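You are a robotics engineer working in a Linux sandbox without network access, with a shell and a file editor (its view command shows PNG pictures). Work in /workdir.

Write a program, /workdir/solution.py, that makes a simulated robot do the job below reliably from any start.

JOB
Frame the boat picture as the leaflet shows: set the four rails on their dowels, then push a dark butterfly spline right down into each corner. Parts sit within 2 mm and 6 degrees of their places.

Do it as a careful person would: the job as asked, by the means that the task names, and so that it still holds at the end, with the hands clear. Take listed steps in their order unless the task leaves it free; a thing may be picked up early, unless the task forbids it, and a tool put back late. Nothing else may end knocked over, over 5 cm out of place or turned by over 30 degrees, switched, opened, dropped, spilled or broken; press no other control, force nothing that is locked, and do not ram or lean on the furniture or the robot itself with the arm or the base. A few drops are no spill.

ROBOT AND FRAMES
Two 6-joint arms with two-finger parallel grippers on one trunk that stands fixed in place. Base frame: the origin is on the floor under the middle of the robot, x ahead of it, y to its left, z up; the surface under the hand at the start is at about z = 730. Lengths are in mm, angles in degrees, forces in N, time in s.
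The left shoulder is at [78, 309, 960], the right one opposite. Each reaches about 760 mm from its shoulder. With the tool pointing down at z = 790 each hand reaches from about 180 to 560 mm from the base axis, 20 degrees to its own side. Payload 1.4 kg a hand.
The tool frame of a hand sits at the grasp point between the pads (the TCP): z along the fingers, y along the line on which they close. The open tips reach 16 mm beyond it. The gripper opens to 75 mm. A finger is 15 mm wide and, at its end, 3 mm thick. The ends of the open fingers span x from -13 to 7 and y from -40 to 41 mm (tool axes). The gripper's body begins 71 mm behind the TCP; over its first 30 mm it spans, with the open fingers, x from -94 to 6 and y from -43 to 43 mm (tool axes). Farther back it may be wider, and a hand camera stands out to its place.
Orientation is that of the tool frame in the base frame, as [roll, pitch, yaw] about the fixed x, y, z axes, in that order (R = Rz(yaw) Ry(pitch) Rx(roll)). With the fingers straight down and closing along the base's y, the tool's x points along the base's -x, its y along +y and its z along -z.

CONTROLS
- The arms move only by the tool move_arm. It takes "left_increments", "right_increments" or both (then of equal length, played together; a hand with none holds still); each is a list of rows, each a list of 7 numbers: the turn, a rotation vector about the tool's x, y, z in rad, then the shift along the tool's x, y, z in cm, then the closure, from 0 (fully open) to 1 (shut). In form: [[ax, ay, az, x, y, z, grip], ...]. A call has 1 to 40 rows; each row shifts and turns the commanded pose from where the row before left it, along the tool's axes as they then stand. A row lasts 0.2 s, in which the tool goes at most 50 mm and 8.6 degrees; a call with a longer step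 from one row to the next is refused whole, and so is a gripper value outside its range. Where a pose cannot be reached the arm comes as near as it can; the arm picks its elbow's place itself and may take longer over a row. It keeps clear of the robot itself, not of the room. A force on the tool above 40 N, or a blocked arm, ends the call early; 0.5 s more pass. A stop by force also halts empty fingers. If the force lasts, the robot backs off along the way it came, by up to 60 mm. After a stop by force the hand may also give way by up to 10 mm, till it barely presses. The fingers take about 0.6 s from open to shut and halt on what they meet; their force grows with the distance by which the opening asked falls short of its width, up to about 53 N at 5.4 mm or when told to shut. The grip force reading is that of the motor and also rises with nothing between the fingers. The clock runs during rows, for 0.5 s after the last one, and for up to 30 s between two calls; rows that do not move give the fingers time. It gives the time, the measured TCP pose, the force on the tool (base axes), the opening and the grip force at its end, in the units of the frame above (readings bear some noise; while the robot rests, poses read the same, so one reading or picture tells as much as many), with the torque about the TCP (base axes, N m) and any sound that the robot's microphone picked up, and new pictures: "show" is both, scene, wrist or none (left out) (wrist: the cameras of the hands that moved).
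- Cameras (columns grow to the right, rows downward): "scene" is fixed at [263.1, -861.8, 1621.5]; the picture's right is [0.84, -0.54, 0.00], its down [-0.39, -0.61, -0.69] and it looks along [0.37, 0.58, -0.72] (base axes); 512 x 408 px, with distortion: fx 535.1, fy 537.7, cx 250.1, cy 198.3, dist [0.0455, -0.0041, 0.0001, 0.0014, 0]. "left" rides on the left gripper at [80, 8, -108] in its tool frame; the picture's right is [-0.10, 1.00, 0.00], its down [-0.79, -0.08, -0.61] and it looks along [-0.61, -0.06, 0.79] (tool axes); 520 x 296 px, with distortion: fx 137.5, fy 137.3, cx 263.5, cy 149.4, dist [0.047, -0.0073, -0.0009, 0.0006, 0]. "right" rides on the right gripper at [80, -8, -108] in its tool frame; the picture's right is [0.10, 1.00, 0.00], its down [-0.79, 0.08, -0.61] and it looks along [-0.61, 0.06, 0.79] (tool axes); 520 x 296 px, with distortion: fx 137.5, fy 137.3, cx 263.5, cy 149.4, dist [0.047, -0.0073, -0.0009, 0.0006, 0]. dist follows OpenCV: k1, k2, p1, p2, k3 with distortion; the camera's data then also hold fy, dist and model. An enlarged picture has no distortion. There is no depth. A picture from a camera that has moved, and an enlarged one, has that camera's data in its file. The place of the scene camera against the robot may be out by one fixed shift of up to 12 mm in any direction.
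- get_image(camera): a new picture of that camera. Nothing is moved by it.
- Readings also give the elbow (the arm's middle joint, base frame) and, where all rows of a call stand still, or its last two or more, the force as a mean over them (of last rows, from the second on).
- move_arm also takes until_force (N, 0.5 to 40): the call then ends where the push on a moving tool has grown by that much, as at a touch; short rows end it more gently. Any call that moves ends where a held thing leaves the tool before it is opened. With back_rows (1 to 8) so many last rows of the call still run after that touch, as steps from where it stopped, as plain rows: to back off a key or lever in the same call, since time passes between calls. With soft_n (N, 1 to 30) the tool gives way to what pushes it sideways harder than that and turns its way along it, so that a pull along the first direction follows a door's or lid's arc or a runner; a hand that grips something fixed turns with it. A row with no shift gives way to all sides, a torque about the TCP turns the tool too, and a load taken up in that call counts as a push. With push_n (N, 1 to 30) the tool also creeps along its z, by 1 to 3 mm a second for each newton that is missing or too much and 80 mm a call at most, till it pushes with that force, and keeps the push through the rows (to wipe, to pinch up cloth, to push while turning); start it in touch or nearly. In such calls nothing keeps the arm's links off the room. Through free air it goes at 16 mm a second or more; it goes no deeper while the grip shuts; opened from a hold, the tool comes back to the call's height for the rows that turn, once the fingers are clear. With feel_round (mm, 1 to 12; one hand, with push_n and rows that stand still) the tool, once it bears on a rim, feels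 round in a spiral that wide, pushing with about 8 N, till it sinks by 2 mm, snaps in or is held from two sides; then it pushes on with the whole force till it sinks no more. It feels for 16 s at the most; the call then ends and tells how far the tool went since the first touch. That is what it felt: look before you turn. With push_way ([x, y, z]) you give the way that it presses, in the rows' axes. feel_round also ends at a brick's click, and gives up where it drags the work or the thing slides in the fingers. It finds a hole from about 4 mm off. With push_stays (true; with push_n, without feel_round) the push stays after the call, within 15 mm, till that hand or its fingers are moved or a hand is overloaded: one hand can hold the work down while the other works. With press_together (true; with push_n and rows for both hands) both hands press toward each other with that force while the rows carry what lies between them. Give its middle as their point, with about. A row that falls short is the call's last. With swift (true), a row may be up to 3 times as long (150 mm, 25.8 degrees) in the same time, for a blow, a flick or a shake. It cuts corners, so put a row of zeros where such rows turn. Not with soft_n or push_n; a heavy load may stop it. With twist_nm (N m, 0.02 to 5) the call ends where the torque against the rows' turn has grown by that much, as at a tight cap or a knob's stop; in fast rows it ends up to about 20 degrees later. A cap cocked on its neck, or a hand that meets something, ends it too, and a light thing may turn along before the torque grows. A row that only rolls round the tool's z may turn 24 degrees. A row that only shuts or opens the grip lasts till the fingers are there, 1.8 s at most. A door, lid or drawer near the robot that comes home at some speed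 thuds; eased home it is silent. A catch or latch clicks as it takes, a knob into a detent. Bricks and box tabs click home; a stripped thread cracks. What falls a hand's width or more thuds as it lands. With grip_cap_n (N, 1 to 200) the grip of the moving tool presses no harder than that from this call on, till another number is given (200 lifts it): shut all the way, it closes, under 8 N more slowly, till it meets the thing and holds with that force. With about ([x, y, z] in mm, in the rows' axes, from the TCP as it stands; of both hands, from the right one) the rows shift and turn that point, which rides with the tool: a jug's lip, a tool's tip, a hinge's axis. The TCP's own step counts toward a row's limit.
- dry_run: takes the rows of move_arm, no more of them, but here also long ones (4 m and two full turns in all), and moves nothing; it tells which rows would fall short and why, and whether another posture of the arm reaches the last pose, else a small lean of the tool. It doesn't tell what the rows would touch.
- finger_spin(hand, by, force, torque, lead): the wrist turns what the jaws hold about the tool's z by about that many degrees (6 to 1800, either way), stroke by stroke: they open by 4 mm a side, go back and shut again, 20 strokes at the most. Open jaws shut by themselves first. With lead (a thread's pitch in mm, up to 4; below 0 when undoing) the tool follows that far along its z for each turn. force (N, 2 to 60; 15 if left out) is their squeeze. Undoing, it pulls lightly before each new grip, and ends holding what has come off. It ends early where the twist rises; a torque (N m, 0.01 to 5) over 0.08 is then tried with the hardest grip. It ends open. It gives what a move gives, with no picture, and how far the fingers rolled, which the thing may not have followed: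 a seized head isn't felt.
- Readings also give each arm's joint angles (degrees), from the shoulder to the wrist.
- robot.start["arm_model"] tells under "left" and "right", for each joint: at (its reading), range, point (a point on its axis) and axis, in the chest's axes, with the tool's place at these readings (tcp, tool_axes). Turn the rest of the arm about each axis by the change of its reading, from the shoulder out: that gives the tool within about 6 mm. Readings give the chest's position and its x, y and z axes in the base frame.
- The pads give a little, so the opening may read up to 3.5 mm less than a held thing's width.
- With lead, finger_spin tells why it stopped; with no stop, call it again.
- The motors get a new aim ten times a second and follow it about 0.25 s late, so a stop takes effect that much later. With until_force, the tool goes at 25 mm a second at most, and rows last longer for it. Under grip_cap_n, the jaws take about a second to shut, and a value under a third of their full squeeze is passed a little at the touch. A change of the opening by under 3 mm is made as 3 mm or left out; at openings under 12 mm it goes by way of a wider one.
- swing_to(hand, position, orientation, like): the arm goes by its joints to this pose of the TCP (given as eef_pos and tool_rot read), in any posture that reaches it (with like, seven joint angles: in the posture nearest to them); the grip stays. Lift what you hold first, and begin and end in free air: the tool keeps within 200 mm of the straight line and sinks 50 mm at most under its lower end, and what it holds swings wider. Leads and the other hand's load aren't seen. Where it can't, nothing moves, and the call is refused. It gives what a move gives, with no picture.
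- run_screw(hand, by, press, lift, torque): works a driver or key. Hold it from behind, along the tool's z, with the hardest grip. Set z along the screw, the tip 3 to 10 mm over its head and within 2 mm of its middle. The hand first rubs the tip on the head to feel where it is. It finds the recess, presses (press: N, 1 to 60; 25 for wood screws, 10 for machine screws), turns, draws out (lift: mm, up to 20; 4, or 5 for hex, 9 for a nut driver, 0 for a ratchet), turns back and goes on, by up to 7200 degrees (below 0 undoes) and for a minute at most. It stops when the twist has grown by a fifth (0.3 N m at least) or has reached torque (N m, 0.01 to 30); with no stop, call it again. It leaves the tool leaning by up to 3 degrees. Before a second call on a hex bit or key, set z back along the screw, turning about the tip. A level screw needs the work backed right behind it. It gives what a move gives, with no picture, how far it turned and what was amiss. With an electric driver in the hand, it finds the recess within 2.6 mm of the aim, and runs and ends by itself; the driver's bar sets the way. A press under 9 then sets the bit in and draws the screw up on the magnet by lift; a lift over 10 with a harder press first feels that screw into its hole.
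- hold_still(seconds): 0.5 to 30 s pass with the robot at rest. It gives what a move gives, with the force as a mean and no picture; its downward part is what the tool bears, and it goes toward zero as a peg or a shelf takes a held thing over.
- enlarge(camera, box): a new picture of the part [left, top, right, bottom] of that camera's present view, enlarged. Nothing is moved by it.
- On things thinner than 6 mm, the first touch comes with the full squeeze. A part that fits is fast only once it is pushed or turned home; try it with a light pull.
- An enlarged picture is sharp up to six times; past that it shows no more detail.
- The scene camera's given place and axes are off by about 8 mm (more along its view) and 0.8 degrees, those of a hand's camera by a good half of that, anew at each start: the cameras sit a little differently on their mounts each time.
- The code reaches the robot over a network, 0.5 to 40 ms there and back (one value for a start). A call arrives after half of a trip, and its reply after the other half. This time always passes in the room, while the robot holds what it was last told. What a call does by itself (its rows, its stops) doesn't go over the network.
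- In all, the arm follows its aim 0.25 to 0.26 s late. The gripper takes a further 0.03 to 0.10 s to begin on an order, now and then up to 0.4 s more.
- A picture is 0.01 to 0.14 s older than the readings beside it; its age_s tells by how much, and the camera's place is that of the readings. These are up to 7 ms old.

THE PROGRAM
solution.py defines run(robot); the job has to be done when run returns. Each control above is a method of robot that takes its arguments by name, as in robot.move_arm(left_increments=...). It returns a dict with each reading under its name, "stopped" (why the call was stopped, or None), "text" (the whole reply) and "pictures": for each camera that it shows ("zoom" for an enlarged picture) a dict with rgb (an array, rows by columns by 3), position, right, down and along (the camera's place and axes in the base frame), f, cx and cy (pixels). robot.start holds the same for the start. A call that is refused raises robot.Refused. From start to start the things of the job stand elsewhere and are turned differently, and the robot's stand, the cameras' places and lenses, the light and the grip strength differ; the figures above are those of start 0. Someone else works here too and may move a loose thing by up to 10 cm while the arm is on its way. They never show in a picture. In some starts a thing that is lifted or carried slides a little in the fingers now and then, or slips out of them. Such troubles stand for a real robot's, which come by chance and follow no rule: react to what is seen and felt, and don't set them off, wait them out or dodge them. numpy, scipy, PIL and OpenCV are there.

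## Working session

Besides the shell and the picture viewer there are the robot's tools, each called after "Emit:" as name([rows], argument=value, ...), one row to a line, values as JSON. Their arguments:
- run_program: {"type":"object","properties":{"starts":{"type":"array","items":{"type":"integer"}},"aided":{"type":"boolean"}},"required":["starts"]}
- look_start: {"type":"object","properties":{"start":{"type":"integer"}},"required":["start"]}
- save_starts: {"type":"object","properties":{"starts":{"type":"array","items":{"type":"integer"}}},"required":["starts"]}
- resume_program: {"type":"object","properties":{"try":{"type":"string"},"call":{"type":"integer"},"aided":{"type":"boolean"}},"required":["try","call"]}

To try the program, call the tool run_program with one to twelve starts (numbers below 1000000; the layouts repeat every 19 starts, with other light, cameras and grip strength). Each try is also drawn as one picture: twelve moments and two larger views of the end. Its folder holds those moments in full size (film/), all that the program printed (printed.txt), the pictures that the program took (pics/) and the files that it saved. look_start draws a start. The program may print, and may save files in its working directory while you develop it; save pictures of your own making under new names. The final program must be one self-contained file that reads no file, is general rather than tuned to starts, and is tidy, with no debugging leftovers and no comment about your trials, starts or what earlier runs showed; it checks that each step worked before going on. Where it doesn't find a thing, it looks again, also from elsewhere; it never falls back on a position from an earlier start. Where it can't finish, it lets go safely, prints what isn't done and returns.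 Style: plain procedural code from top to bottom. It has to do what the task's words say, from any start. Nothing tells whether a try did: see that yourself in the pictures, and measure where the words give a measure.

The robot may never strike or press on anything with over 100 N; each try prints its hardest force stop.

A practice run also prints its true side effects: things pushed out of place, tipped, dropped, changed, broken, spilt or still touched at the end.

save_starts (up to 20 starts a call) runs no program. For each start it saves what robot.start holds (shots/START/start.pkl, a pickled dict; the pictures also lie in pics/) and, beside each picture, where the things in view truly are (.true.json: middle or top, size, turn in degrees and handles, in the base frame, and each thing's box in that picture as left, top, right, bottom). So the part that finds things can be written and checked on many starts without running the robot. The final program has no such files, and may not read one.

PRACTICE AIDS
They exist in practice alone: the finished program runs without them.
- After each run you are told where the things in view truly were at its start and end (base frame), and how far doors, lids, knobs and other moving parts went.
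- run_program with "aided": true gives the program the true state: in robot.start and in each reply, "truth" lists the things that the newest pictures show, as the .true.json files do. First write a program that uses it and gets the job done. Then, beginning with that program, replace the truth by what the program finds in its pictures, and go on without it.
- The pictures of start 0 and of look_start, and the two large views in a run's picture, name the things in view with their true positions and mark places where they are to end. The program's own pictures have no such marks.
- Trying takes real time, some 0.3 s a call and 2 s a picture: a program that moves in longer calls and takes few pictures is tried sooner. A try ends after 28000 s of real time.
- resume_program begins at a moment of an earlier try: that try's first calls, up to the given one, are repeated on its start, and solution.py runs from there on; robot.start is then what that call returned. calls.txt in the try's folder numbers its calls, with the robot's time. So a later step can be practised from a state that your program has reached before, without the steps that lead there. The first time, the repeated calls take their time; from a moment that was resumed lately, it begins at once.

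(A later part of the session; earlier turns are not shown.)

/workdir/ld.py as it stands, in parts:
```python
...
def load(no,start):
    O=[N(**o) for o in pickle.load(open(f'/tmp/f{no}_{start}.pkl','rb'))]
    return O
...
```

```bash
cd /workdir && cat > nt.sh <<'E'
# nt.sh RUN START [from to]: digest of the notes
f=$(printf "runs/%03d_start%s/notes.txt" $1 $2)
if [ -n "$3" ]; then awk -v a=$3 -v b=$4 '$1>=a && $1<=b' $f | uniq | cut -c1-${5:-170}
else grep -vE "settle|slide|  picture|lower|in hand|line up|sighting|pressed|fingers" $f | cut -c1-150; fi
E
sh nt.sh 12 3
```

```text
81 survey [['spline', 468.0, -185.0, 747.0, 0], ['spline', 406.0, -7.0, 747.0, 0], ['spline', 460.0, -500.0, 747.0, 0], ['short', 550.0, -173.0, 747.0
81 tow left 0 95.76 [-201.8, -251.3, 0.0] [52.0, 77.0, 4.2] 1 ((336.39398478734876+28.998759865533614j), 2.9395488347405143, 51.136914214341914)
84   refit spline [0.96, 209, [409.6, -6.0, 741.5], [3.8, 0.6, -5.5, 1.1, 0.3, 136.4]]
84 pick right spline [409.6, -6.0, 741.5] 0.0 38.0 [0.0, -2.5, -16.0, -0.0, -0.0, -90.0]
87   refit spline [0.91, 201, [410.9, -4.5, 741.8], [0.0, -2.0, 0.3, 0.2, 0.1, -0.0]]
92   shut 21.1 22.0 [-1.4, -0.3, -0.1] [5.5, 5.2, 3.9]
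97 set down [380.0, -375.0, 742.1] 0.59
105 tow left 0 90.76 [-201.8, -251.3, 0.0] [52.0, 77.0, 4.2] 0 ((336.39398478734876+28.998759865533614j), 2.9395488347405143, 51.136914214341914)
114   shut 5.1 6 [-0.3, 0.6, -0.2] [-9.1, 0.4, 1.9]
130 tow left 0 64.78 [-103.0, -110.8, 0.0] [52.0, 77.0, 4.2] 0 ((349.42612124338103+36.21297817218651j), 2.7103318445253883, 54.86436867835823)
138   shut 5.1 6 [0.4, 0.2, 0.6] [-0.5, -0.8, 3.6]
154 tow left 0 49.02 [-29.6, -40.7, 0.0] [-96.0, 33.0, 4.2] 0 ((352.43227006965276+40.58916496701026j), 2.412017996550172, 42.76409403503317)
166   shut 5.1 6 [1.4, -0.6, 0.4] [-9.3, 7.5, -0.9]
176 tow left 0 47.98 [14.0, -11.3, 0.0] [-96.0, -33.0, 4.2] 0 ((351.19923619919456+23.311136230940257j), 2.5787931923288205, 41.94002814888904)
185   shut 5.3 6 [0.6, 1.0, 0.3] [-0.4, -0.2, 2.7]
190 STOPPED stopped in row 6 (left hand): the force on the tool passed its limit at 40 N (the readings are from after the stop); the commanded pose is
195 tow left 0 47.62 [2.7, 10.1, 0.0] [-52.0, -77.0, 4.2] 0 ((345.98371825490733+24.772945722923282j), 2.6979648541790664, 44.7761268421344)
203   shut 5.5 6 [-0.8, 0.8, -0.3] [5.9, -4.4, 4.0]
212 tow left 0 48.93 [10.3, -5.5, 0.0] [-52.0, 77.0, 4.2] 0 ((346.44988170295574+18.833875148930957j), 2.759615363265179, 43.69257861088022)
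222   shut 5.3 6 [-0.1, 0.1, -0.3] [6.7, -6.6, 4.1]
232 tow left 0 39.16 [2.2, -27.5, 0.0] [52.0, 77.0, 4.2] 0 ((348.8296976591389-7.449310532047093j), 2.9328222723174107, 35.06916658856221)
242 tow left 0 39.3 [2.3, -28.0, 0.0] [52.0, 77.0, 4.2] 0 ((348.5368470617951-7.147490541419359j), 2.937348437046322, 35.183152210756134)
252 tow left 0 39.2 [2.1, -27.7, 0.0] [52.0, 77.0, 4.2] 0 ((348.73888143965456-7.355420148447621j), 2.9342281473932488, 35.10484716961548)
262 tow left 0 39.32 [2.5, -27.9, 0.0] [52.0, 77.0, 4.2] 0 ((348.5449626396253-7.155817937991756j), 2.9372232900171342, 35.180035127630504)
272 tow left 0 39.33 [2.1, -28.3, 0.0] [52.0, 77.0, 4.2] 0 ((348.41997384782394-7.027797681974931j), 2.939148913716738, 35.227779622746425)
282 tow left 0 39.34 [2.3, -28.2, 0.0] [52.0, 77.0, 4.2] 0 ((348.45753619119114-7.066219243012526j), 2.938570613296215, 35.21348999826114)
295   refit long [0.98, 323, [662.0, 471.5, 744.8], [1.2, 0.6, 1.2, -0.1, -0.4, 0.5]]
295 pick left long [662.0, 471.5, 744.8] 17.0 44.0 [-52.2, -0.0, -12.3, 0.0, 0.0, 0.0]
299   refit long [0.99, 440, [661.9, 473.5, 745.7], [1.4, 1.4, 1.0, 6.0, 0.3, -0.2]]
305   refit long [0.33, 125, [662.1, 471.0, 740.4], [-1.5, -1.8, -5.4, 0.9, -2.0, 1.7]]
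308   refit long [0.99, 442, [661.9, 472.3, 747.1], [-1.0, -0.8, 1.3, 4.9, -0.1, -6.0]]
308 pick left long [661.9, 472.3, 747.1] 12.8 44.0 [-31.4, 0.0, -12.2, -0.0, 0.0, 0.0]
312   refit long [0.97, 402, [661.6, 470.4, 746.5], [-1.5, -1.1, -0.7, 5.2, 0.1, -0.4]]
318   refit long [0.22, 80, [655.9, 472.6, 745.3], [-2.6, 5.5, -1.3, 2.9, 1.5, -2.3]]
321   refit long [0.17, 76, [658.2, 468.5, 749.1], [-3.9, 0.9, 2.3, 3.2, 1.6, -0.5]]
326   refit long [1.0, 452, [624.4, 463.5, 746.6], [-0.7, -2.2, 0.6, -3.5, -0.2, -0.2]]
326 pick left long [624.4, 463.5, 746.6] 8.0 44.0 [-6.5, -0.0, -12.7, -0.0, 0.0, 0.0]
330   refit long [0.99, 383, [625.3, 463.3, 747.7], [0.8, -0.6, 1.2, 0.6, -0.0, -0.0]]
336   refit long [1.0, 451, [624.2, 464.7, 746.6], [-0.4, 1.8, -1.2, 0.6, 0.1, 0.2]]
336 pick left long [624.2, 464.7, 746.6] 8.0 44.0 [-6.5, 0.0, -12.7, -0.0, -0.0, -0.0]
340   refit long [0.99, 380, [625.3, 464.1, 747.7], [0.7, -1.1, 1.1, 0.7, -0.2, -0.1]]
346   refit long [0.99, 452, [623.9, 465.1, 746.5], [-0.9, 1.6, -1.2, 0.5, 0.1, 0.1]]
346 pick left long [623.9, 465.1, 746.5] 8.0 44.0 [-6.5, -0.0, -12.7, 0.0, 0.0, 0.1]
350   refit long [0.99, 378, [625.3, 463.6, 747.5], [0.6, -2.0, 1.0, 0.7, -0.1, -0.2]]
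356   refit long [1.0, 454, [623.8, 464.8, 746.9], [-0.8, 1.7, -0.6, 0.6, 0.2, 0.1]]
356 pick left long [623.8, 464.8, 746.9] 8.0 44.0 [-6.5, -0.0, -12.7, 0.0, -0.0, 0.1]
360   refit long [0.99, 382, [625.7, 463.0, 747.7], [1.0, -2.4, 0.8, 0.7, -0.0, -0.2]]
367   refit long [0.82, 276, [624.6, -212.2, 747.0], [9.0, 6.1, 2.9, -9.8, -1.5, 0.6]]
367 pick right long [624.6, -212.2, 747.0] 12.0 44.0 [1.1, -0.0, -11.7, 0.0, 0.0, -0.0]
371   refit long [1.0, 227, [624.6, -213.0, 748.1], [0.8, 0.2, 1.1, -1.0, -0.0, -0.0]]
379   shut 27.2 28.0 [2.3, -0.3, 1.5] [-10.0, 1.1, 1.9]
386 set down [320.0, -350.0, 737.0] 0.14
398   refit long [0.95, 300, [319.4, -350.1, 738.8], [0.2, 0.4, 1.2, 2.6, -0.7, 0.4]]
398 pick right long [319.4, -350.1, 738.8] 0.0 44.0 [-2.3, -0.0, -12.7, 0.0, 0.0, -0.0]
402   refit long [0.95, 262, [319.2, -351.3, 736.6], [1.2, 0.1, -2.3, -0.5, 0.1, -0.4]]
408   shut 27.2 28.0 [-0.0, -1.0, -0.1] [0.0, -0.5, 3.7]
411 put in long 0
445 inspect long 0 0.98 273 [0.16, -0.03, 0.01] [0.1, -0.0, -0.0, -0.2, 0.0, 0.0] 27.09
449   refit long [0.98, 459, [624.5, 462.3, 746.6], [-1.5, -0.1, -1.1, 0.5, -0.1, -0.1]]
449 pick left long [624.5, 462.3, 746.6] 8.0 44.0 [-6.4, -0.0, -12.7, 0.0, 0.0, 0.1]
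453   refit long [0.99, 388, [625.3, 463.4, 747.5], [1.2, 0.6, 0.9, 0.8, -0.0, 0.1]]
459   refit long [0.99, 448, [623.9, 464.9, 746.8], [-0.6, 2.0, -0.7, 0.6, 0.2, 0.2]]
459 pick left long [623.9, 464.9, 746.8] 8.0 44.0 [-6.5, -0.0, -12.7, -0.0, 0.0, -0.0]
463   refit long [0.99, 374, [625.6, 462.7, 748.1], [0.6, -2.7, 1.3, 0.7, -0.1, -0.3]]
469   refit long [1.0, 454, [624.3, 463.8, 746.9], [-0.7, 1.5, -1.2, 0.6, 0.1, 0.2]]
469 pick left long [624.3, 463.8, 746.9] 8.0 44.0 [-6.5, -0.0, -12.7, -0.0, 0.0, -0.0]
473   refit long [0.99, 380, [625.4, 463.2, 747.2], [0.7, -1.0, 0.3, 0.7, -0.1, -0.2]]
479   refit long [0.99, 448, [623.7, 465.1, 746.4], [-0.7, 2.4, -0.8, 0.6, 0.1, 0.3]]
479 pick left long [623.7, 465.1, 746.4] 8.0 44.0 [-6.5, 0.0, -12.7, -0.0, 0.0, -0.0]
483   refit long [0.8, 311, [628.8, 463.6, 745.4], [3.9, -3.5, -1.0, -6.9, -1.1, -0.2]]
489   refit long [0.99, 444, [623.9, 465.0, 746.7], [-3.8, 3.4, 1.3, 0.6, 1.1, 0.0]]
489 pick left long [623.9, 465.0, 746.7] 8.0 44.0 [-6.5, 0.0, -12.7, -0.0, 0.0, -0.0]
493   refit long [0.99, 376, [625.5, 463.1, 747.6], [0.7, -2.4, 1.0, 0.7, -0.1, -0.2]]
499   refit long [0.99, 449, [624.5, 465.1, 746.8], [-0.1, 2.3, -0.9, 0.7, 0.4, 0.2]]
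499 pick left long [624.5, 465.1, 746.8] 8.0 44.0 [-6.5, 0.0, -12.7, -0.0, 0.0, -0.0]
503   refit long [0.84, 322, [624.6, 463.2, 747.5], [-0.7, -1.8, 0.7, 0.8, -0.5, -0.2]]
509   refit long [1.0, 448, [624.0, 465.1, 746.3], [0.3, 2.0, -1.1, 0.6, 0.2, 0.2]]
509 pick left long [624.0, 465.1, 746.3] 8.0 44.0 [-6.5, -0.0, -12.7, -0.0, -0.0, -0.0]
513   refit long [0.99, 377, [625.3, 463.0, 747.5], [0.3, -2.4, 1.1, 0.6, -0.0, -0.3]]
519   refit long [0.99, 446, [623.6, 465.1, 746.6], [-0.7, 2.6, -0.9, 0.6, 0.1, 0.3]]
519 pick left long [623.6, 465.1, 746.6] 8.0 44.0 [-6.5, -0.0, -12.7, 0.0, 0.0, 0.0]
523   refit long [0.99, 382, [625.6, 463.3, 747.7], [1.0, -2.4, 1.1, 0.7, -0.2, -0.2]]
```

```bash
cd /workdir && sh nt.sh 12 0 | grep -v refit
```

```text
81 survey [['spline', 457.0, -247.0, 747.0, 0], ['spline', 368.0, 124.0, 747.0, 0], ['spline', 460.0, -355.0, 747.0, 0], ['short', 544.0, -350.0, 746.
81 tow right 12 24.07 [-246.7, 81.7, 0.0] [-96.0, 33.0, 4.2] 0 ((367.08182631189226-5.666799624286831j), 0.03452286921594227, 13.731728064282038)
95   shut 5.4 6 [3.0, 1.7, 2.5] [8.0, 5.2, 1.0]
109 tow left 0 16.07 [-129.9, 55.4, 0.0] [-96.0, 33.0, 4.2] 0 ((365.5342486367134+1.674975055819388j), -0.013835685434895273, 11.208479507055301)
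122   shut 5.3 6 [-0.3, 0.1, 0.0] [-7.1, 6.1, 3.1]
158 rake [634.1, 227.3, 744.8] 18.0 23.46 [-1.0, 0.1, -0.0] 0
175 pick left long [607.7, 228.0, 745.0] 9.0 38.0 [-2.4, -1.3, -14.0, -0.3, 9.4, 179.8]
186   shut 27.4 28.0 [1.0, -0.5, 0.3] [-6.3, 0.4, 1.5]
193 set down [340.0, 475.0, 738.2] 4.85
204 pick left long [337.0, 475.4, 738.1] 0.0 44.0 [-2.7, -0.0, -12.7, 0.0, 0.0, 0.1]
213   shut 27.0 28.0 [-0.7, -0.2, 0.0] [0.3, -0.3, 2.8]
216 put in long 0
265 inspect long 0 0.99 276 [0.13, -0.28, -0.1] [0.1, -0.0, -0.2, -0.1, -0.1, 0.0] 29.23
269 pick right long [616.5, -419.1, 745.4] 16.5 44.0 [-1.0, 0.7, -12.2, 3.0, 23.6, 0.6]
282   shut 27.4 28.0 [1.8, -0.6, 0.7] [-8.1, 0.0, 1.6]
289 set down [300.0, -450.0, 737.5] 2.1
309 STOPPED stopped in row 7 (right hand): the force on the tool passed its limit at 46 N (the readings are from after the stop); the commanded pose i
331 survey [['spline', 457.0, -247.0, 747.0, 0], ['spline', 368.0, 124.0, 747.0, 0], ['spline', 460.0, -355.0, 747.0, 0], ['short', 544.0, -350.0, 746
331 tow right 6 -4.51 [-68.0, -169.6, 0.0] [96.0, -33.0, 4.2] 1 ((398.3669033554603-90.55148789276683j), -1.2039033261546086, -20.931194621509064)
333 pick left spline [369.8, 133.6, 742.5] 0.0 38.0 [-0.0, -2.5, -16.0, -0.0, -0.0, -90.0]
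342   shut 20.9 22.0 [-0.1, 0.7, -0.1] [1.9, -1.5, 2.9]
347 set down [340.0, 475.0, 742.1] 0.43
355 tow right 6 -9.51 [-68.0, -169.6, 0.0] [96.0, -33.0, 4.2] 0 ((398.3669033554603-90.55148789276683j), -1.2039033261546086, -20.931194621509064)
364   shut 5.4 6 [0.5, 0.4, 0.4] [-8.7, -5.3, 3.2]
378 tow right 0 -1.03 [22.9, -92.8, 0.0] [96.0, 33.0, 4.2] 0 ((401.4383183358268-109.00843462729397j), -1.1055571577455512, -18.580260422142373)
386   shut 5.2 6 [0.6, -0.4, 0.2] [-8.0, -4.8, 0.8]
401 pick right long [427.7, -428.9, 746.0] 9.0 44.0 [42.5, 0.0, -12.7, 0.0, 0.0, -0.0]
412   shut 27.2 28.0 [-0.8, 1.4, -1.2] [1.4, -1.1, -0.3]
419 set down [320.0, -475.0, 737.0] 0.13
431 pick right long [320.0, -473.0, 737.4] 0.0 44.0 [-2.4, -0.0, -12.7, 0.0, 0.0, -0.0]
440   shut 27.0 28.0 [-0.0, -0.3, 0.3] [-2.3, 2.7, 1.9]
443 put in long 1
494 inspect long 1 0.99 334 [0.33, 0.31, 0.37] [-0.3, -0.0, 0.3, 0.1, -0.0, 0.0] 26.41
498 pick left short [557.9, 218.8, 745.3] 0.0 44.0 [-2.4, -0.0, -12.7, 0.0, 0.0, -0.0]
507   shut 27.0 28.0 [0.7, -0.5, 0.9] [-0.7, -0.3, 1.1]
510 put in short 0
536 put in short 0
565 put in short 0
596 inspect short 0 0.98 235 [0.04, -0.03, 0.07] [0.0, 0.0, 0.0, -0.0, 0.1, 0.0] 17.5
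600 pick right short [455.6, -348.2, 744.7] 9.0 44.0 [42.6, -0.0, -12.7, 0.0, 0.0, -0.0]
610   shut 27.0 28.0 [1.3, 0.1, 0.3] [-5.3, 1.7, 2.6]
617 set down [300.0, -475.0, 737.0] 0.02
636 pick right short [298.0, -474.0, 737.5] 0.0 44.0 [2.7, 0.0, -12.7, -0.0, -0.8, -0.0]
645   shut 26.9 28.0 [0.9, -0.0, 1.1] [-3.7, 1.6, 2.0]
648 put in short 1
672 inspect short 1 0.98 245 [0.31, -0.3, -0.19] [-0.3, -0.0, -0.2, 0.2, -0.1, -0.0] 27.37
675 pick left spline [339.0, 475.6, 743.1] 0.0 38.0 [-0.0, -2.5, -16.0, -0.0, -0.0, -90.0]
684   shut 21.0 22.0 [-0.7, 0.8, 0.2] [3.5, 0.7, 3.2]
686 put in spline 2
704 inspect spline 2 0.86 147 [0.18, 0.37, 0.52] [-0.1, 0.1, 0.4, 0.1, 0.4, -0.2] 27.95
722 inspect spline 2 0.78 128 [1.06, -0.7, 0.37] [-0.4, 0.1, -0.2, 0.1, 3.1, -1.0] 19.96
724 pick left spline [482.4, 247.5, 750.6] 0.0 38.0 [0.0, -2.5, -16.0, -0.0, -0.0, -90.0]
734   shut 20.9 22.0 [0.6, -0.7, -1.2] [-2.4, 0.8, -0.4]
739 set down [340.0, 475.0, 742.1] 0.43
750 pick left spline [339.1, 477.7, 742.8] 0.0 38.0 [0.0, 2.5, -16.0, 0.0, -0.0, 90.0]
759   shut 21.0 22.0 [-0.5, -0.1, 0.5] [2.9, 2.4, 4.6]
761 set down [340.0, 475.0, 742.1] 0.53
771 pick left spline [339.6, 476.7, 743.3] 0.0 38.0 [-0.0, -2.5, -16.0, 0.0, 0.0, -90.0]
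780   shut 21.0 22.0 [-0.0, -0.7, -0.6] [2.0, 1.7, 1.9]
782 set down [340.0, 475.0, 742.1] 0.49
792 pick left spline [338.1, 475.9, 743.3] 0.0 38.0 [0.0, 2.5, -16.0, -0.0, 0.0, 90.0]
801   shut 21.0 22.0 [0.3, -0.3, 0.0] [-3.6, -1.6, 1.1]
803 set down [340.0, 475.0, 742.1] 0.55
814 pick right spline [459.9, -249.2, 750.9] 0.0 38.0 [-0.0, -2.5, -16.0, -0.0, -0.0, -90.0]
824   shut 21.0 22.0 [-0.3, 0.7, 0.1] [4.4, 0.0, 3.6]
826 put in spline 1
844 inspect spline 1 0.9 151 [0.43, -0.13, -0.06] [0.4, -0.1, -0.1, -0.8, 0.2, 0.1] 25.03
849 inspect spline 1 0.92 131 [0.71, -0.01, 0.33] [0.5, -0.0, 0.2, -0.2, -1.0, -0.2] 19.87
864 inspect spline 1 0.84 154 [0.52, 2.2, 2.55] [0.3, 0.2, 2.4, -0.2, -1.0, -0.1] 14.32
870 inspect spline 1 0.9 165 [0.24, 0.9, 1.36] [0.2, -0.3, 1.1, 0.5, 1.3, 0.2] 11.82
872 pick right spline [431.3, -346.5, 750.7] 0.0 38.0 [0.0, -2.5, -16.0, -0.0, -0.0, -90.0]
882   shut 21.0 22.0 [-1.0, -0.3, -1.1] [2.0, -0.2, -0.3]
887 set down [340.0, -475.0, 742.1] 0.69
902 tow left 0 11.95 [4.5, 59.0, 0.0] [-96.0, 0.0, 4.5] 0 ((385.3629352110467-68.397623933528j), -0.7930194393852786, 7.618076723415982)
912   shut 27.0 28 [0.3, 0.6, -0.5] [0.3, -0.4, 0.9]
926 pick right spline [340.9, -472.3, 742.8] 1.5 38.0 [0.0, -3.3, -16.4, -4.7, -4.7, -89.9]
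934   shut 20.9 22.0 [1.9, 1.2, 0.0] [-4.1, 1.6, 2.1]
936 put in spline 0
953 put in spline 0
994 inspect spline 0 0.73 124 [0.35, 0.09, 0.14] [0.1, -0.2, 0.1, 0.1, -0.1, -0.8] 30.48
1012 inspect spline 0 0.74 129 [0.42, 0.16, 0.26] [-0.0, -0.3, 0.2, -0.1, -0.3, -0.8] 31.08
1015 pick left spline [338.9, 474.7, 742.9] 3.0 38.0 [0.0, -1.6, -15.5, 4.7, 4.7, -89.9]
1024   shut 21.0 22.0 [0.8, 0.6, -0.2] [-3.6, -1.8, 1.5]
1026 put in spline 3
1032 put in spline 3
1038 put in spline 3
1044 put in spline 3
1050 put in spline 3
1060 put in spline 3
1085 inspect spline 3 0.83 143 [1.51, -0.04, 1.7] [0.4, -0.2, 0.8, -1.5, -5.0, -0.7] 22.25
1100 inspect spline 3 0.68 126 [0.81, 0.5, 0.86] [-0.1, -0.6, 0.7, -0.8, 1.0, -0.0] 19.78
```

View /workdir/runs/012_start3/film.png

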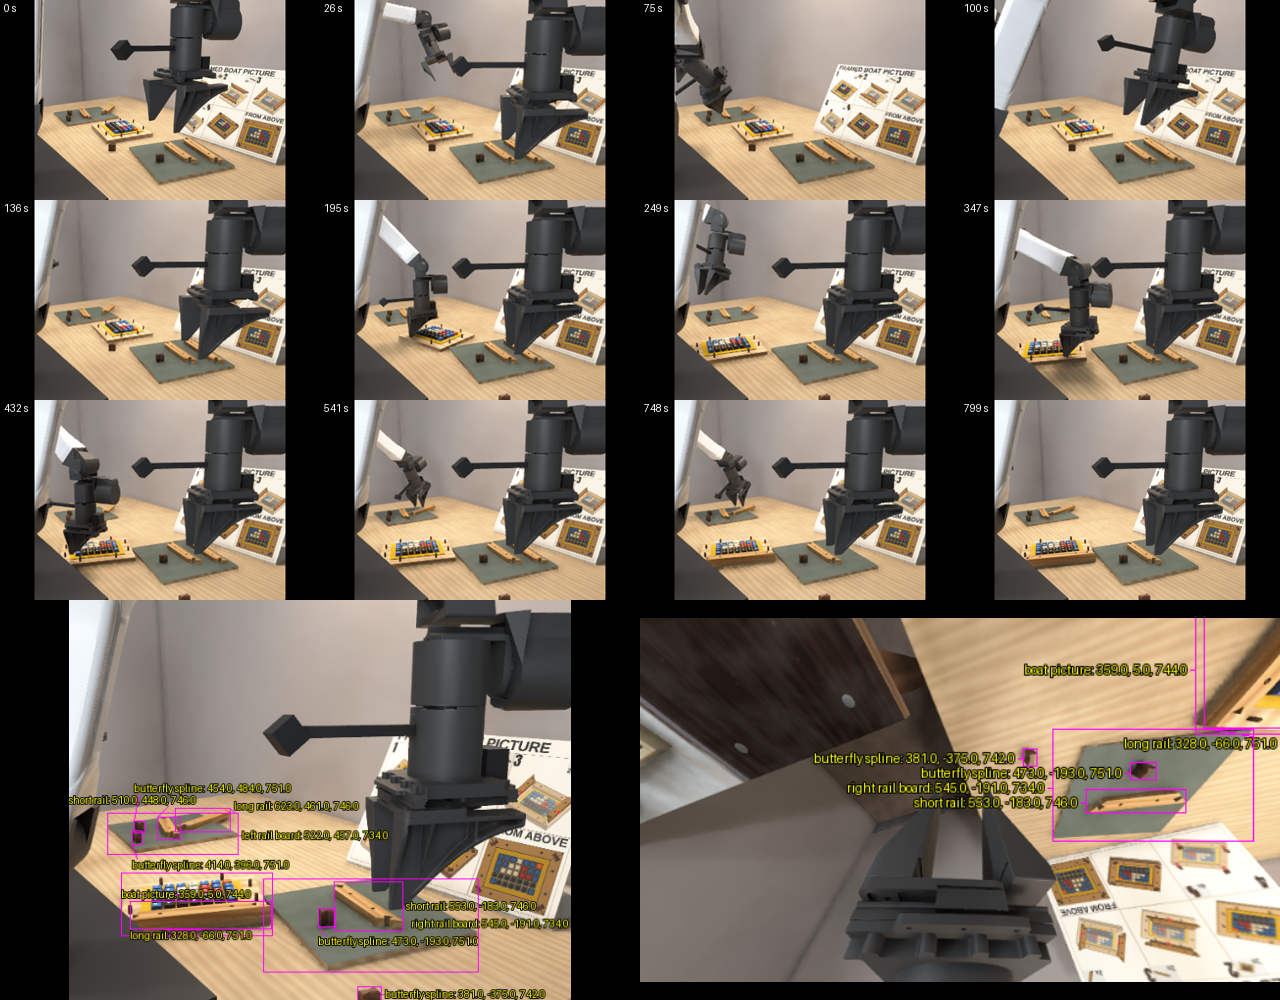

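```bash
cd /workdir && grep STOPPED runs/012_start*/notes.txt; sh nt.sh 12 3 185 203;  sh nt.sh 12 3 232 242; sh nt.sh 12 3 326 336; sh nt.sh 12 0 286 316; python3 - <<'E'
import pickle,numpy as np
for d,cs in (('012_start3',(188,189,190,191)),('012_start0',(306,307,308,309,310))):
    L=pickle.load(open(f'runs/{d}/log.pkl','rb'))
    for c in cs:
        n,k,a=L[c]
        print(c,n,{x:(len(y) if isinstance(y,list) and len(y)>4 else y) for x,y in k.items()})
        for h in ('left','right'):
            if h+'_eef_pos' in a: print('   ',h,a[h+'_eef_pos'],a[h+'_tool_rot'],a[h+'_contact_force'],a[h+'_joint angles'],a[h+'_elbow'])
E
```

```text
runs/012_start0/notes.txt:309 STOPPED stopped in row 7 (right hand): the force on the tool passed its limit at 46 N (the readings are from after the stop); the commanded pose is now the measured one
runs/012_start3/notes.txt:190 STOPPED stopped in row 6 (left hand): the force on the tool passed its limit at 40 N (the readings are from after the stop); the commanded pose is now the measured one
185   shut 5.3 6 [0.6, 1.0, 0.3] [-0.4, -0.2, 2.7]
185       slide [14.0, -11.3, 0.0] 1.98 [-0.4, -0.2, 2.7] 5.3
186       slide [-1.0, 1.0, -0.4] 2.96 [-0.5, 0.7, 1.3] 5.5
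190 STOPPED stopped in row 6 (left hand): the force on the tool passed its limit at 40 N (the readings are from after the stop); the commanded pose is now the measured on
193     picture 0.55 422 [-0.2, -0.1, -0.4, 0.0, 0.1, 0.9]
193     picture 0.5 383 [-1.7, -1.0, -0.7, 0.0, 0.0, -1.1]
193     picture 0.92 699 [-1.0, 1.4, -0.2, 0.1, 0.1, -1.4]
195 tow left 0 47.62 [2.7, 10.1, 0.0] [-52.0, -77.0, 4.2] 0 ((345.98371825490733+24.772945722923282j), 2.6979648541790664, 44.7761268421344)
198     picture 0.98 567 [0.1, -0.2, -0.1, -0.2, 0.1, 0.2]
198       settle [-6.3, -2.7, 19.3] 1.77 [-0.8, -2.2, 25.1] [-3.8, 2.0, 1.3]
199       settle [-1.0, -1.5, 2.2] 0.3 [3.2, 0.2, 7.8] [-0.6, 0.9, 2.6]
200       settle [-1.4, 0.0, 0.5] 0.3 [3.8, 1.1, 6.6] [-0.3, -0.1, 1.7]
200       settle [-1.4, 0.0, 17.5] 0.3 [3.8, 1.1, 23.6] [-0.3, -0.1, 1.7]
201       settle [-0.3, 0.8, 2.4] 0.39 [4.6, 1.6, 7.9] [-0.9, 0.3, 1.2]
202       settle [-0.7, 1.0, 0.2] 0.51 [4.8, 1.1, 6.6] [-6.7, 5.1, 1.4]
203   shut 5.5 6 [-0.8, 0.8, -0.3] [5.9, -4.4, 4.0]
203       slide [2.7, 10.1, 0.0] 3.01 [5.9, -4.4, 4.0] 5.5
232 tow left 0 39.16 [2.2, -27.5, 0.0] [52.0, 77.0, 4.2] 0 ((348.8296976591389-7.449310532047093j), 2.9328222723174107, 35.06916658856221)
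235     picture 0.9 598 [-0.7, -0.5, -0.4, 0.3, 0.2, 0.1]
235       settle [-12.3, 7.4, 5.9] 1.55 [-1.8, 0.4, 25.4] [-0.1, 0.7, 2.0]
240     picture 0.92 654 [-0.0, -0.0, 0.4, 0.1, -0.2, -0.1]
242 tow left 0 39.3 [2.3, -28.0, 0.0] [52.0, 77.0, 4.2] 0 ((348.5368470617951-7.147490541419359j), 2.937348437046322, 35.183152210756134)
326   refit long [1.0, 452, [624.4, 463.5, 746.6], [-0.7, -2.2, 0.6, -3.5, -0.2, -0.2]]
326 pick left long [624.4, 463.5, 746.6] 8.0 44.0 [-6.5, -0.0, -12.7, -0.0, 0.0, 0.0]
330   refit long [0.99, 383, [625.3, 463.3, 747.7], [0.8, -0.6, 1.2, 0.6, -0.0, -0.0]]
330       settle [-19.1, 10.1, -0.1] 1.31 [-1.0, 0.2, 23.8] [-1.4, -1.5, 0.8]
336   refit long [1.0, 451, [624.2, 464.7, 746.6], [-0.4, 1.8, -1.2, 0.6, 0.1, 0.2]]
336 pick left long [624.2, 464.7, 746.6] 8.0 44.0 [-6.5, 0.0, -12.7, -0.0, -0.0, -0.0]
288     in hand 0.98 131 [-0.3, -0.1, -1.0, 1.6, 6.1, 0.4]
289 set down [300.0, -450.0, 737.5] 2.1
290       settle [209.3, 24.5, 8.9] 165.61 [-0.0, -0.0, 32.0] [-2.5, -0.9, 12.3]
297   refit long [0.27, 57, [445.6, -422.4, 759.8], [-1.2, -2.6, 0.4, -0.4, 2.9, -0.9]]
300   refit long [0.27, 60, [440.7, -422.0, 754.5], [-3.5, -6.2, -5.4, -0.4, -0.1, -0.3]]
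309 STOPPED stopped in row 7 (right hand): the force on the tool passed its limit at 46 N (the readings are from after the stop); the commanded pose is now the measured o
188 move_arm {'left_increments': [[0.0, 0.0, 0.0, 0.0, 0.0, 0.0, 0.7333333333333334], [0.0, 0.0, 0.0, 0.0, 0.0, 0.0, 0.7333333333333334], [0.0, 0.0, 0.0, 0.0, 0.0, 0.0, 0.7333333333333334]]}
    left [444.4, -1.0, 765.7] [179.5, -0.4, 140.1] [-1.8, 1.8, 2.1] [38.3, 83.5, 0.0, 16.7, 80.3, 90.5, -1.5] [281.0, 124.9, 990.0]
    right [299.0, -473.7, 928.1] [-178.8, -0.2, 158.9] [0.4, 0.2, 0.0] [-33.5, 15.4, 0.0, 99.0, 65.5, 91.2, -12.3] [135.0, -350.0, 1214.9]
189 move_arm {'left_increments': 7}
    left [444.2, 0.2, 778.8] [179.6, -0.4, 140.2] [0.1, 1.7, 2.7] [38.3, 83.0, 0.0, 14.7, 82.6, 90.4, -1.5] [281.1, 125.0, 992.1]
    right [299.0, -473.7, 928.1] [-178.8, -0.2, 158.9] [0.6, -0.1, -0.6] [-33.5, 15.4, 0.0, 99.0, 65.5, 91.2, -12.3] [135.0, -350.0, 1214.9]
190 move_arm {'left_increments': 19}
    left [422.7, 12.5, 764.7] [178.2, -3.3, 135.3] [-4.5, 3.9, 10.0] [39.6, 71.8, 0.0, 41.3, 70.1, 92.0, -5.0] [269.1, 127.0, 1043.0]
    right [299.2, -473.6, 928.1] [-178.8, -0.1, 158.9] [0.2, 0.5, 0.3] [-33.5, 15.4, 0.0, 99.0, 65.5, 91.2, -12.3] [135.0, -350.0, 1214.9]
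191 hold_still {'seconds': 0.5}
    left [422.8, 12.4, 764.8] [178.2, -3.3, 135.4] [-4.6, 3.7, 10.6] [39.6, 71.8, 0.0, 41.2, 70.1, 92.0, -5.0] [269.1, 127.0, 1043.0]
    right [299.2, -473.6, 928.1] [-178.8, -0.1, 158.9] [-0.3, 0.1, 0.2] [-33.5, 15.4, 0.0, 99.0, 65.5, 91.2, -12.3] [135.0, -350.0, 1214.9]
306 enlarge {'camera': 'right', 'box': [104, 30, 520, 266]}
307 move_arm {'right_increments': 14}
    left [295.5, 473.0, 929.7] [178.5, -1.0, -152.8] [0.9, 1.2, 0.1] [-34.3, 15.5, 0.0, 98.6, 66.7, 91.6, -7.1] [134.9, 351.1, 1214.1]
    right [358.4, -159.5, 747.0] [-172.4, 6.1, -139.9] [1.9, -4.9, 21.9] [29.8, 35.1, 0.0, 116.5, 21.1, 96.4, -10.3] [209.0, -215.1, 1176.1]
308 enlarge {'camera': 'right', 'box': [0, 29, 358, 233]}
309 move_arm {'right_increments': 11}
    left [295.7, 473.1, 929.7] [178.5, -0.9, -152.8] [-0.1, -0.8, -1.0] [-34.3, 15.5, 0.0, 98.6, 66.6, 91.6, -7.1] [134.9, 351.1, 1214.1]
    right [369.1, -163.6, 745.7] [176.6, 5.8, -118.7] [1.3, 2.3, 8.6] [25.2, 38.2, 0.0, 110.5, 28.6, 83.8, -36.1] [226.2, -221.9, 1167.0]
310 hold_still {'seconds': 0.5}
    left [295.6, 473.2, 929.7] [178.5, -0.9, -152.8] [-0.1, 0.3, 0.1] [-34.3, 15.5, 0.0, 98.6, 66.6, 91.7, -7.1] [134.9, 351.1, 1214.1]
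    right [370.3, -162.8, 745.5] [177.1, 5.9, -121.1] [-0.5, 1.0, 4.4] [25.2, 38.2, 0.0, 110.5, 28.0, 84.3, -33.7] [226.0, -221.9, 1167.9]
```

```bash
cd /workdir && python3 - <<'E'
import pickle,numpy as np,re
for d,cs,h in (('012_start3',range(183,191),'left'),('012_start0',range(283,308),'right')):
    L=pickle.load(open(f'runs/{d}/log.pkl','rb'))
    for c in cs:
        n,k,a=L[c]
        if n!='move_arm': continue
        t=[l for l in a['text'].split('\n') if not re.match(r'(left_|right_|t:|chest)',l)]
        print(c,[len(y) for y in k.values()],a[h+'_eef_pos'],a[h+'_tool_rot'],a[h+'_contact_force'],a[h+'_joint angles'],a[h+'_gripper_width'],t)
print(L[c][2].keys())
for j in L[0][2]['arm_model']['left']['joints'] if 'joints' in L[0][2]['arm_model']['left'] else [L[0][2]['arm_model']['left']]: print(j)
E
grep -l "fell short\|falls short\|short of" runs/012*/calls.txt; head -c 600 runs/012_start0/calls.txt
```

```text
183 [4] [432.7, 8.4, 768.5] [179.4, -0.8, 140.0] [-1.2, 0.7, 2.7] [38.4, 71.7, 0.0, 39.9, 69.1, 90.6, -1.6] 20.3 ["left joints allow a turn about the tool's z of: [120.0, -120.0]"]
184 [2] [433.3, 8.8, 766.3] [179.5, -0.9, 140.2] [-8.0, 6.9, 1.4] [38.3, 72.2, 0.0, 39.5, 69.2, 90.5, -1.5] 20.3 ["left joints allow a turn about the tool's z of: [120.0, -120.0]"]
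185 [3] [433.8, 8.9, 766.3] [179.5, -0.9, 140.2] [-0.4, -0.2, 2.7] [38.2, 72.5, 0.0, 39.0, 69.5, 90.5, -1.5] 5.3 ["left joints allow a turn about the tool's z of: [120.0, -120.0]"]
186 [3] [448.1, -3.1, 766.6] [179.6, 0.6, 140.2] [-0.5, 0.7, 1.3] [38.2, 83.1, 0.0, 17.2, 79.1, 90.4, -1.5] 5.5 ["left hand out of reach, approached as far as the arm can: row 3 (row 3: the arm can't take that pose from this posture; short by 6.0 mm and 0.0 degrees)", "left joints allow a turn about the tool's z of: [20.0, -20.0]"]
187 [2] [447.7, -3.2, 766.4] [179.6, 0.5, 140.2] [-2.7, 2.1, 2.1] [38.3, 83.1, 0.0, 17.1, 79.2, 90.4, -1.5] 5.3 ["left joints allow a turn about the tool's z of: [120.0, -120.0]"]
188 [3] [444.4, -1.0, 765.7] [179.5, -0.4, 140.1] [-1.8, 1.8, 2.1] [38.3, 83.5, 0.0, 16.7, 80.3, 90.5, -1.5] 20.3 ["left joints allow a turn about the tool's z of: [120.0, -120.0]"]
189 [7] [444.2, 0.2, 778.8] [179.6, -0.4, 140.2] [0.1, 1.7, 2.7] [38.3, 83.0, 0.0, 14.7, 82.6, 90.4, -1.5] 20.3 ["left hand out of reach, approached as far as the arm can: row 3 (row 3: the arm can't take that pose from this posture; short by 7.0 mm and 0.0 degrees)", "left joints allow a turn about the tool's z of: [120.0, -120.0]"]
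190 [19] [422.7, 12.5, 764.7] [178.2, -3.3, 135.3] [-4.5, 3.9, 10.0] [39.6, 71.8, 0.0, 41.3, 70.1, 92.0, -5.0] 20.3 ["left joints allow a turn about the tool's z of: [110.0, -120.0]", 'stops so far: 1, the hardest at 40 N', 'stopped in row 6 (left hand): the force on the tool passed its limit at 40 N (the readings are from after the stop); the commanded pose is now the measured one']
283 [8] [614.8, -416.0, 802.1] [-177.9, -21.9, -82.4] [0.2, 0.8, -3.3] [-1.6, 75.7, 0.0, 30.7, 67.7, 111.2, -100.7] 27.4 ["right joints allow a turn about the tool's z of: [0.0, -10.0]"]
286 [40] [510.1, -424.8, 768.8] [167.8, -28.8, -101.4] [0.0, 1.8, 13.9] [-2.0, 82.3, 0.0, 29.4, 86.7, 115.4, -73.2] 27.1 ['right hand out of reach, approached as far as the arm can: row 8 (row 8: joint 4 at its end (1 is at the shoulder); short by 15.0 mm and 6.0 degrees)', "right joints allow a turn about the tool's z of: [0.0, -40.0]"]
290 [3] [506.9, -423.3, 769.1] [168.7, -35.2, -101.5] [-2.5, -0.9, 12.3] [-0.3, 83.6, 0.0, 30.0, 87.0, 121.1, -69.4] 27.1 ["right joints allow a turn about the tool's z of: [0.0, -40.0]"]
291 [40] [450.9, -419.5, 768.6] [171.7, -27.8, -63.4] [4.7, -1.8, 5.9] [-0.9, 40.5, 0.0, 113.4, 20.6, 118.5, -116.8] 27.1 ['right hand out of reach, approached as far as the arm can: row 21 (row 21: joint 6 at its end (1 is at the shoulder); short by 3.0 mm and 2.0 degrees)', "right joints allow a turn about the tool's z of: [240.0, 0.0]"]
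292 [10] [450.0, -418.2, 768.4] [171.8, -27.9, -63.2] [3.5, -3.3, 6.5] [-0.7, 40.3, 0.0, 113.8, 20.2, 118.5, -116.9] 27.1 ['right hand out of reach, approached as far as the arm can: row 1 (row 1: joint 6 at its end (1 is at the shoulder); short by 4.0 mm and 2.0 degrees)', "right joints allow a turn about the tool's z of: [240.0, 0.0]"]
293 [3] [446.3, -412.3, 763.0] [172.0, -25.6, -62.8] [3.5, -0.3, 4.3] [-0.5, 40.3, 0.0, 114.2, 20.7, 116.3, -117.0] 40.1 ["right joints allow a turn about the tool's z of: [240.0, 0.0]"]
294 [7] [440.1, -406.6, 777.3] [170.7, -21.0, -62.3] [1.6, 0.5, -3.5] [-0.9, 37.3, 0.0, 112.4, 28.6, 112.8, -117.3] 40.1 ['right hand out of reach, approached as far as the arm can: row 5 (row 5: joint 6 at its end (1 is at the shoulder); short by 8.0 mm and 1.0 degrees)', "right joints allow a turn about the tool's z of: [240.0, 0.0]"]
295 [29] [442.5, -407.4, 777.5] [170.9, -21.1, -62.4] [-4.4, -0.2, 1.9] [-1.0, 37.5, 0.0, 111.9, 28.7, 112.8, -117.2] 40.1 ['right hand out of reach, approached as far as the arm can: row 1 (row 1: joint 6 at its end (1 is at the shoulder); short by 34.0 mm and 6.0 degrees)', "right joints allow a turn about the tool's z of: [240.0, 0.0]"]
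298 [12] [443.0, -406.9, 777.2] [170.9, -21.1, -62.4] [-3.9, 0.1, 1.2] [-1.0, 37.7, 0.0, 111.7, 28.7, 112.8, -117.2] 40.1 ['right hand out of reach, approached as far as the arm can: row 2 (row 2: joint 6 at its end (1 is at the shoulder); short by 8.0 mm and 8.0 degrees)', "right joints allow a turn about the tool's z of: [240.0, 0.0]"]
301 [20] [442.9, -406.8, 777.3] [170.8, -21.1, -62.3] [-0.3, -0.5, -0.1] [-0.9, 37.6, 0.0, 111.7, 28.8, 112.8, -117.3] 40.1 ['right hand out of reach, approached as far as the arm can: row 2 (row 2: joint 6 at its end (1 is at the shoulder); short by 8.0 mm and 7.0 degrees)', "right joints allow a turn about the tool's z of: [240.0, 0.0]"]
303 [14] [203.9, -319.9, 797.0] [-179.8, -9.7, -119.0] [2.9, 0.4, -1.4] [13.5, 2.8, 0.0, 152.1, 31.4, 97.3, -47.1] 40.1 ["right hand out of reach, approached as far as the arm can: row 10 (row 10: the arm would meet the robot's body; short by 25.0 mm and 5.0 degrees)", "right joints allow a turn about the tool's z of: [40.0, 0.0]"]
305 [14] [408.0, -236.4, 762.2] [176.8, -32.1, 167.9] [-7.0, 0.5, 2.1] [3.4, 73.1, 0.0, 52.4, 84.9, 78.7, 13.4] 40.1 ["right joints allow a turn about the tool's z of: [100.0, -130.0]"]
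307 [14] [358.4, -159.5, 747.0] [-172.4, 6.1, -139.9] [1.9, -4.9, 21.9] [29.8, 35.1, 0.0, 116.5, 21.1, 96.4, -10.3] 39.4 ["right joints allow a turn about the tool's z of: [130.0, -110.0]"]
dict_keys(['stopped', 'text', 't', 'left_eef_pos', 'left_tool_rot', 'left_contact_force', 'left_mean force', 'left_wrist_torque', 'left_gripper_width', 'left_finger_force', 'left_joint angles', 'left_elbow', 'right_eef_pos', 'right_tool_rot', 'right_contact_force', 'right_mean force', 'right_wrist_torque', 'right_gripper_width', 'right_finger_force', 'right_joint angles', 'right_elbow', "right joints allow a turn about the tool's z of", 'chest position', 'chest axes', 'pictures'])
{'at': [-25.92, 5.12, 0.0, 95.17, 80.17, 90.38, -25.43], 'range': [[-148.0, 173.0], [-88.0, 118.0], [0.0, 0.0], [2.0, 175.0], [-88.0, 88.0], [2.0, 178.0], [-118.0, 118.0]], 'point': [[60.0, 300.0, -40.9], [78.0, 308.7, 0.0], [78.0, 308.7, 0.0], [99.2, 319.0, 262.9], [325.6, 429.0, 278.3], [360.6, 446.1, 203.9], [324.7, 428.9, 169.0]], 'axis': [[0.0, 0.0, -1.0], [-0.437, 0.8994, 0.0], [0.0, 0.0, 0.0], [-0.437, 0.8994, 0.0], [-0.437, 0.8994, 0.0], [0.8994, 0.437, -0.0079], [0.01, -0.0025, 0.9999]], 'slides': [False, False, False, False, False, False, False], 'tcp': [279.4, 428.9, 38.4], 'tool_axes': [[-0.9999, -0.0084, 0.01], [-0.0083, 1.0, 0.0026], [-0.01, 0.0025, -0.9999]]}
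1 3.1 s move_arm
2 5.7 s move_arm
3 7.2 s move_arm
4 7.2 s enlarge
5 7.2 s enlarge
6 8.6 s move_arm
7 8.6 s enlarge
8 8.6 s enlarge
9 10.0 s move_arm
10 10.0 s enlarge
11 10.0 s enlarge
12 12.6 s move_arm
13 14.9 s move_arm
14 16.5 s move_arm
15 16.5 s enlarge
16 16.5 s enlarge
17 17.9 s move_arm
18 17.9 s enlarge
19 17.9 s enlarge
20 19.2 s move_arm
21 19.3 s enlarge
22 19.3 s enlarge
23 21.9 s move_arm
24 25.9 s move_arm
25 25.9 s enlarge
26 29.3 s move_arm
27 29.3 s enlarge
28 32.3 s move_arm
29 32.3 s enlarge
30 34.8 s move_arm
31 34.8 s enlarge
32 37.4 s move_arm
33 37.4 s enlarge
34 41.1
```

```bash
cd /workdir; ls; wc -l src/*.py; cat mk.sh; cat dev_tail.py; cat ed.py; cat nt.sh
```

```text
ba.py
dev_tail.py
dump.py
dv.py
e2.py
e3.py
e4.py
ed.py
g1.py
g10.py
g11.py
g2.py
g3.py
g4.py
g5.py
g6.py
g7.py
g8.py
g9.py
grab.py
j1.py
kin.py
lay.py
ld.py
mk.sh
nt.sh
p1.py
pics
q1.py
q2.py
q3.py
q4.py
q5.py
replay.py
rp.py
runs
sheet.py
shots
sol.py
solution.py
src
start0
t1.py
t2.py
t3.py
t4.py
t5.py
t6.py
t7.py
t8.py
t9.py
trk.py
v
ver
xlib.py
  102 src/a_head.py
  190 src/b_arm.py
  202 src/c_cam.py
  107 src/d_shapes.py
  305 src/e_look.py
  262 src/f_find.py
  268 src/g_plan.py
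  338 src/h_do.py
   59 src/z_run.py
 1833 total
cat src/*.py | grep -v '#dev$' > sol.py
cat src/*.py dev_tail.py > solution.py


# ---- development wrapper
import pickle, traceback, time as _time
np.set_printoptions(precision=1, suppress=True, linewidth=200, legacy='1.25')
DEG = np.array([1, 1, 1, 57.3, 57.3, 57.3])
NOTES = []
def _r(a):
    if isinstance(a, (float, np.floating)): return round(float(a), 2)
    if isinstance(a, (list, tuple)): return [_r(b) for b in a]
    if isinstance(a, np.ndarray): return _r(a.round(1).tolist())
    return a
def note(*a):
    NOTES.append(f"{len(getattr(W.robot, 'log', [])) - 1 if not hasattr(W.robot, 'i') else W.robot.i} " + " ".join(str(_r(b)) for b in a))
    if ECHO: print(NOTES[-1])
ECHO = False
_run = run
class _Spy:
    def __init__(s, r):
        s.r = r; s.start = r.start; s.Refused = r.Refused; s.log = [('start', {}, r.start)]
    def __getattr__(s, n):
        if n == 'i': raise AttributeError
        def f(**k):
            a = getattr(s.r, n)(**k); s.log.append((n, k, a))
            if a.get('stopped'): note('STOPPED', a['stopped'])
            return a
        return f
def run(robot):
    spy = _Spy(robot); t = _time.process_time(); NOTES.clear()
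    try:
        _run(spy)
    except Exception:
        print(traceback.format_exc()[-600:])
    finally:
        pickle.dump(spy.log, open('log.pkl', 'wb'))
        open('notes.txt', 'w').write("\n".join(NOTES) + "\n")
        print('calls', len(spy.log), 'cpu', round(_time.process_time() - t), 't', W.now['t'])
def sub(f,a,b):
    f='/workdir/src/'+f+'.py' if '/' not in f else f
    s=open(f).read(); assert s.count(a)==1,(f,a,s.count(a)); open(f,'w').write(s.replace(a,b))
def func(f,name,new):
    """replace a whole top-level function"""
    import re
    f='/workdir/src/'+f+'.py'
    s=open(f).read(); m=re.search(r'^def '+name+r'\(.*?(?=^\S|\Z)',s,re.S|re.M); assert m,(f,name)
    m=re.search(r'^def '+name+r'\(.*?\n(?=\n\n\S|\n*\Z)',s,re.S|re.M)
    new=new.strip('\n')
    open(f,'w').write(s[:m.start()]+(new+'\n'+s[m.end():] if new else s[m.end()+2:]))
# nt.sh RUN START [from to]: digest of the notes
f=$(printf "runs/%03d_start%s/notes.txt" $1 $2)
if [ -n "$3" ]; then awk -v a=$3 -v b=$4 '$1>=a && $1<=b' $f | uniq | cut -c1-${5:-170}
else grep -vE "settle|slide|  picture|lower|in hand|line up|sighting|pressed|fingers" $f | cut -c1-150; fi
```

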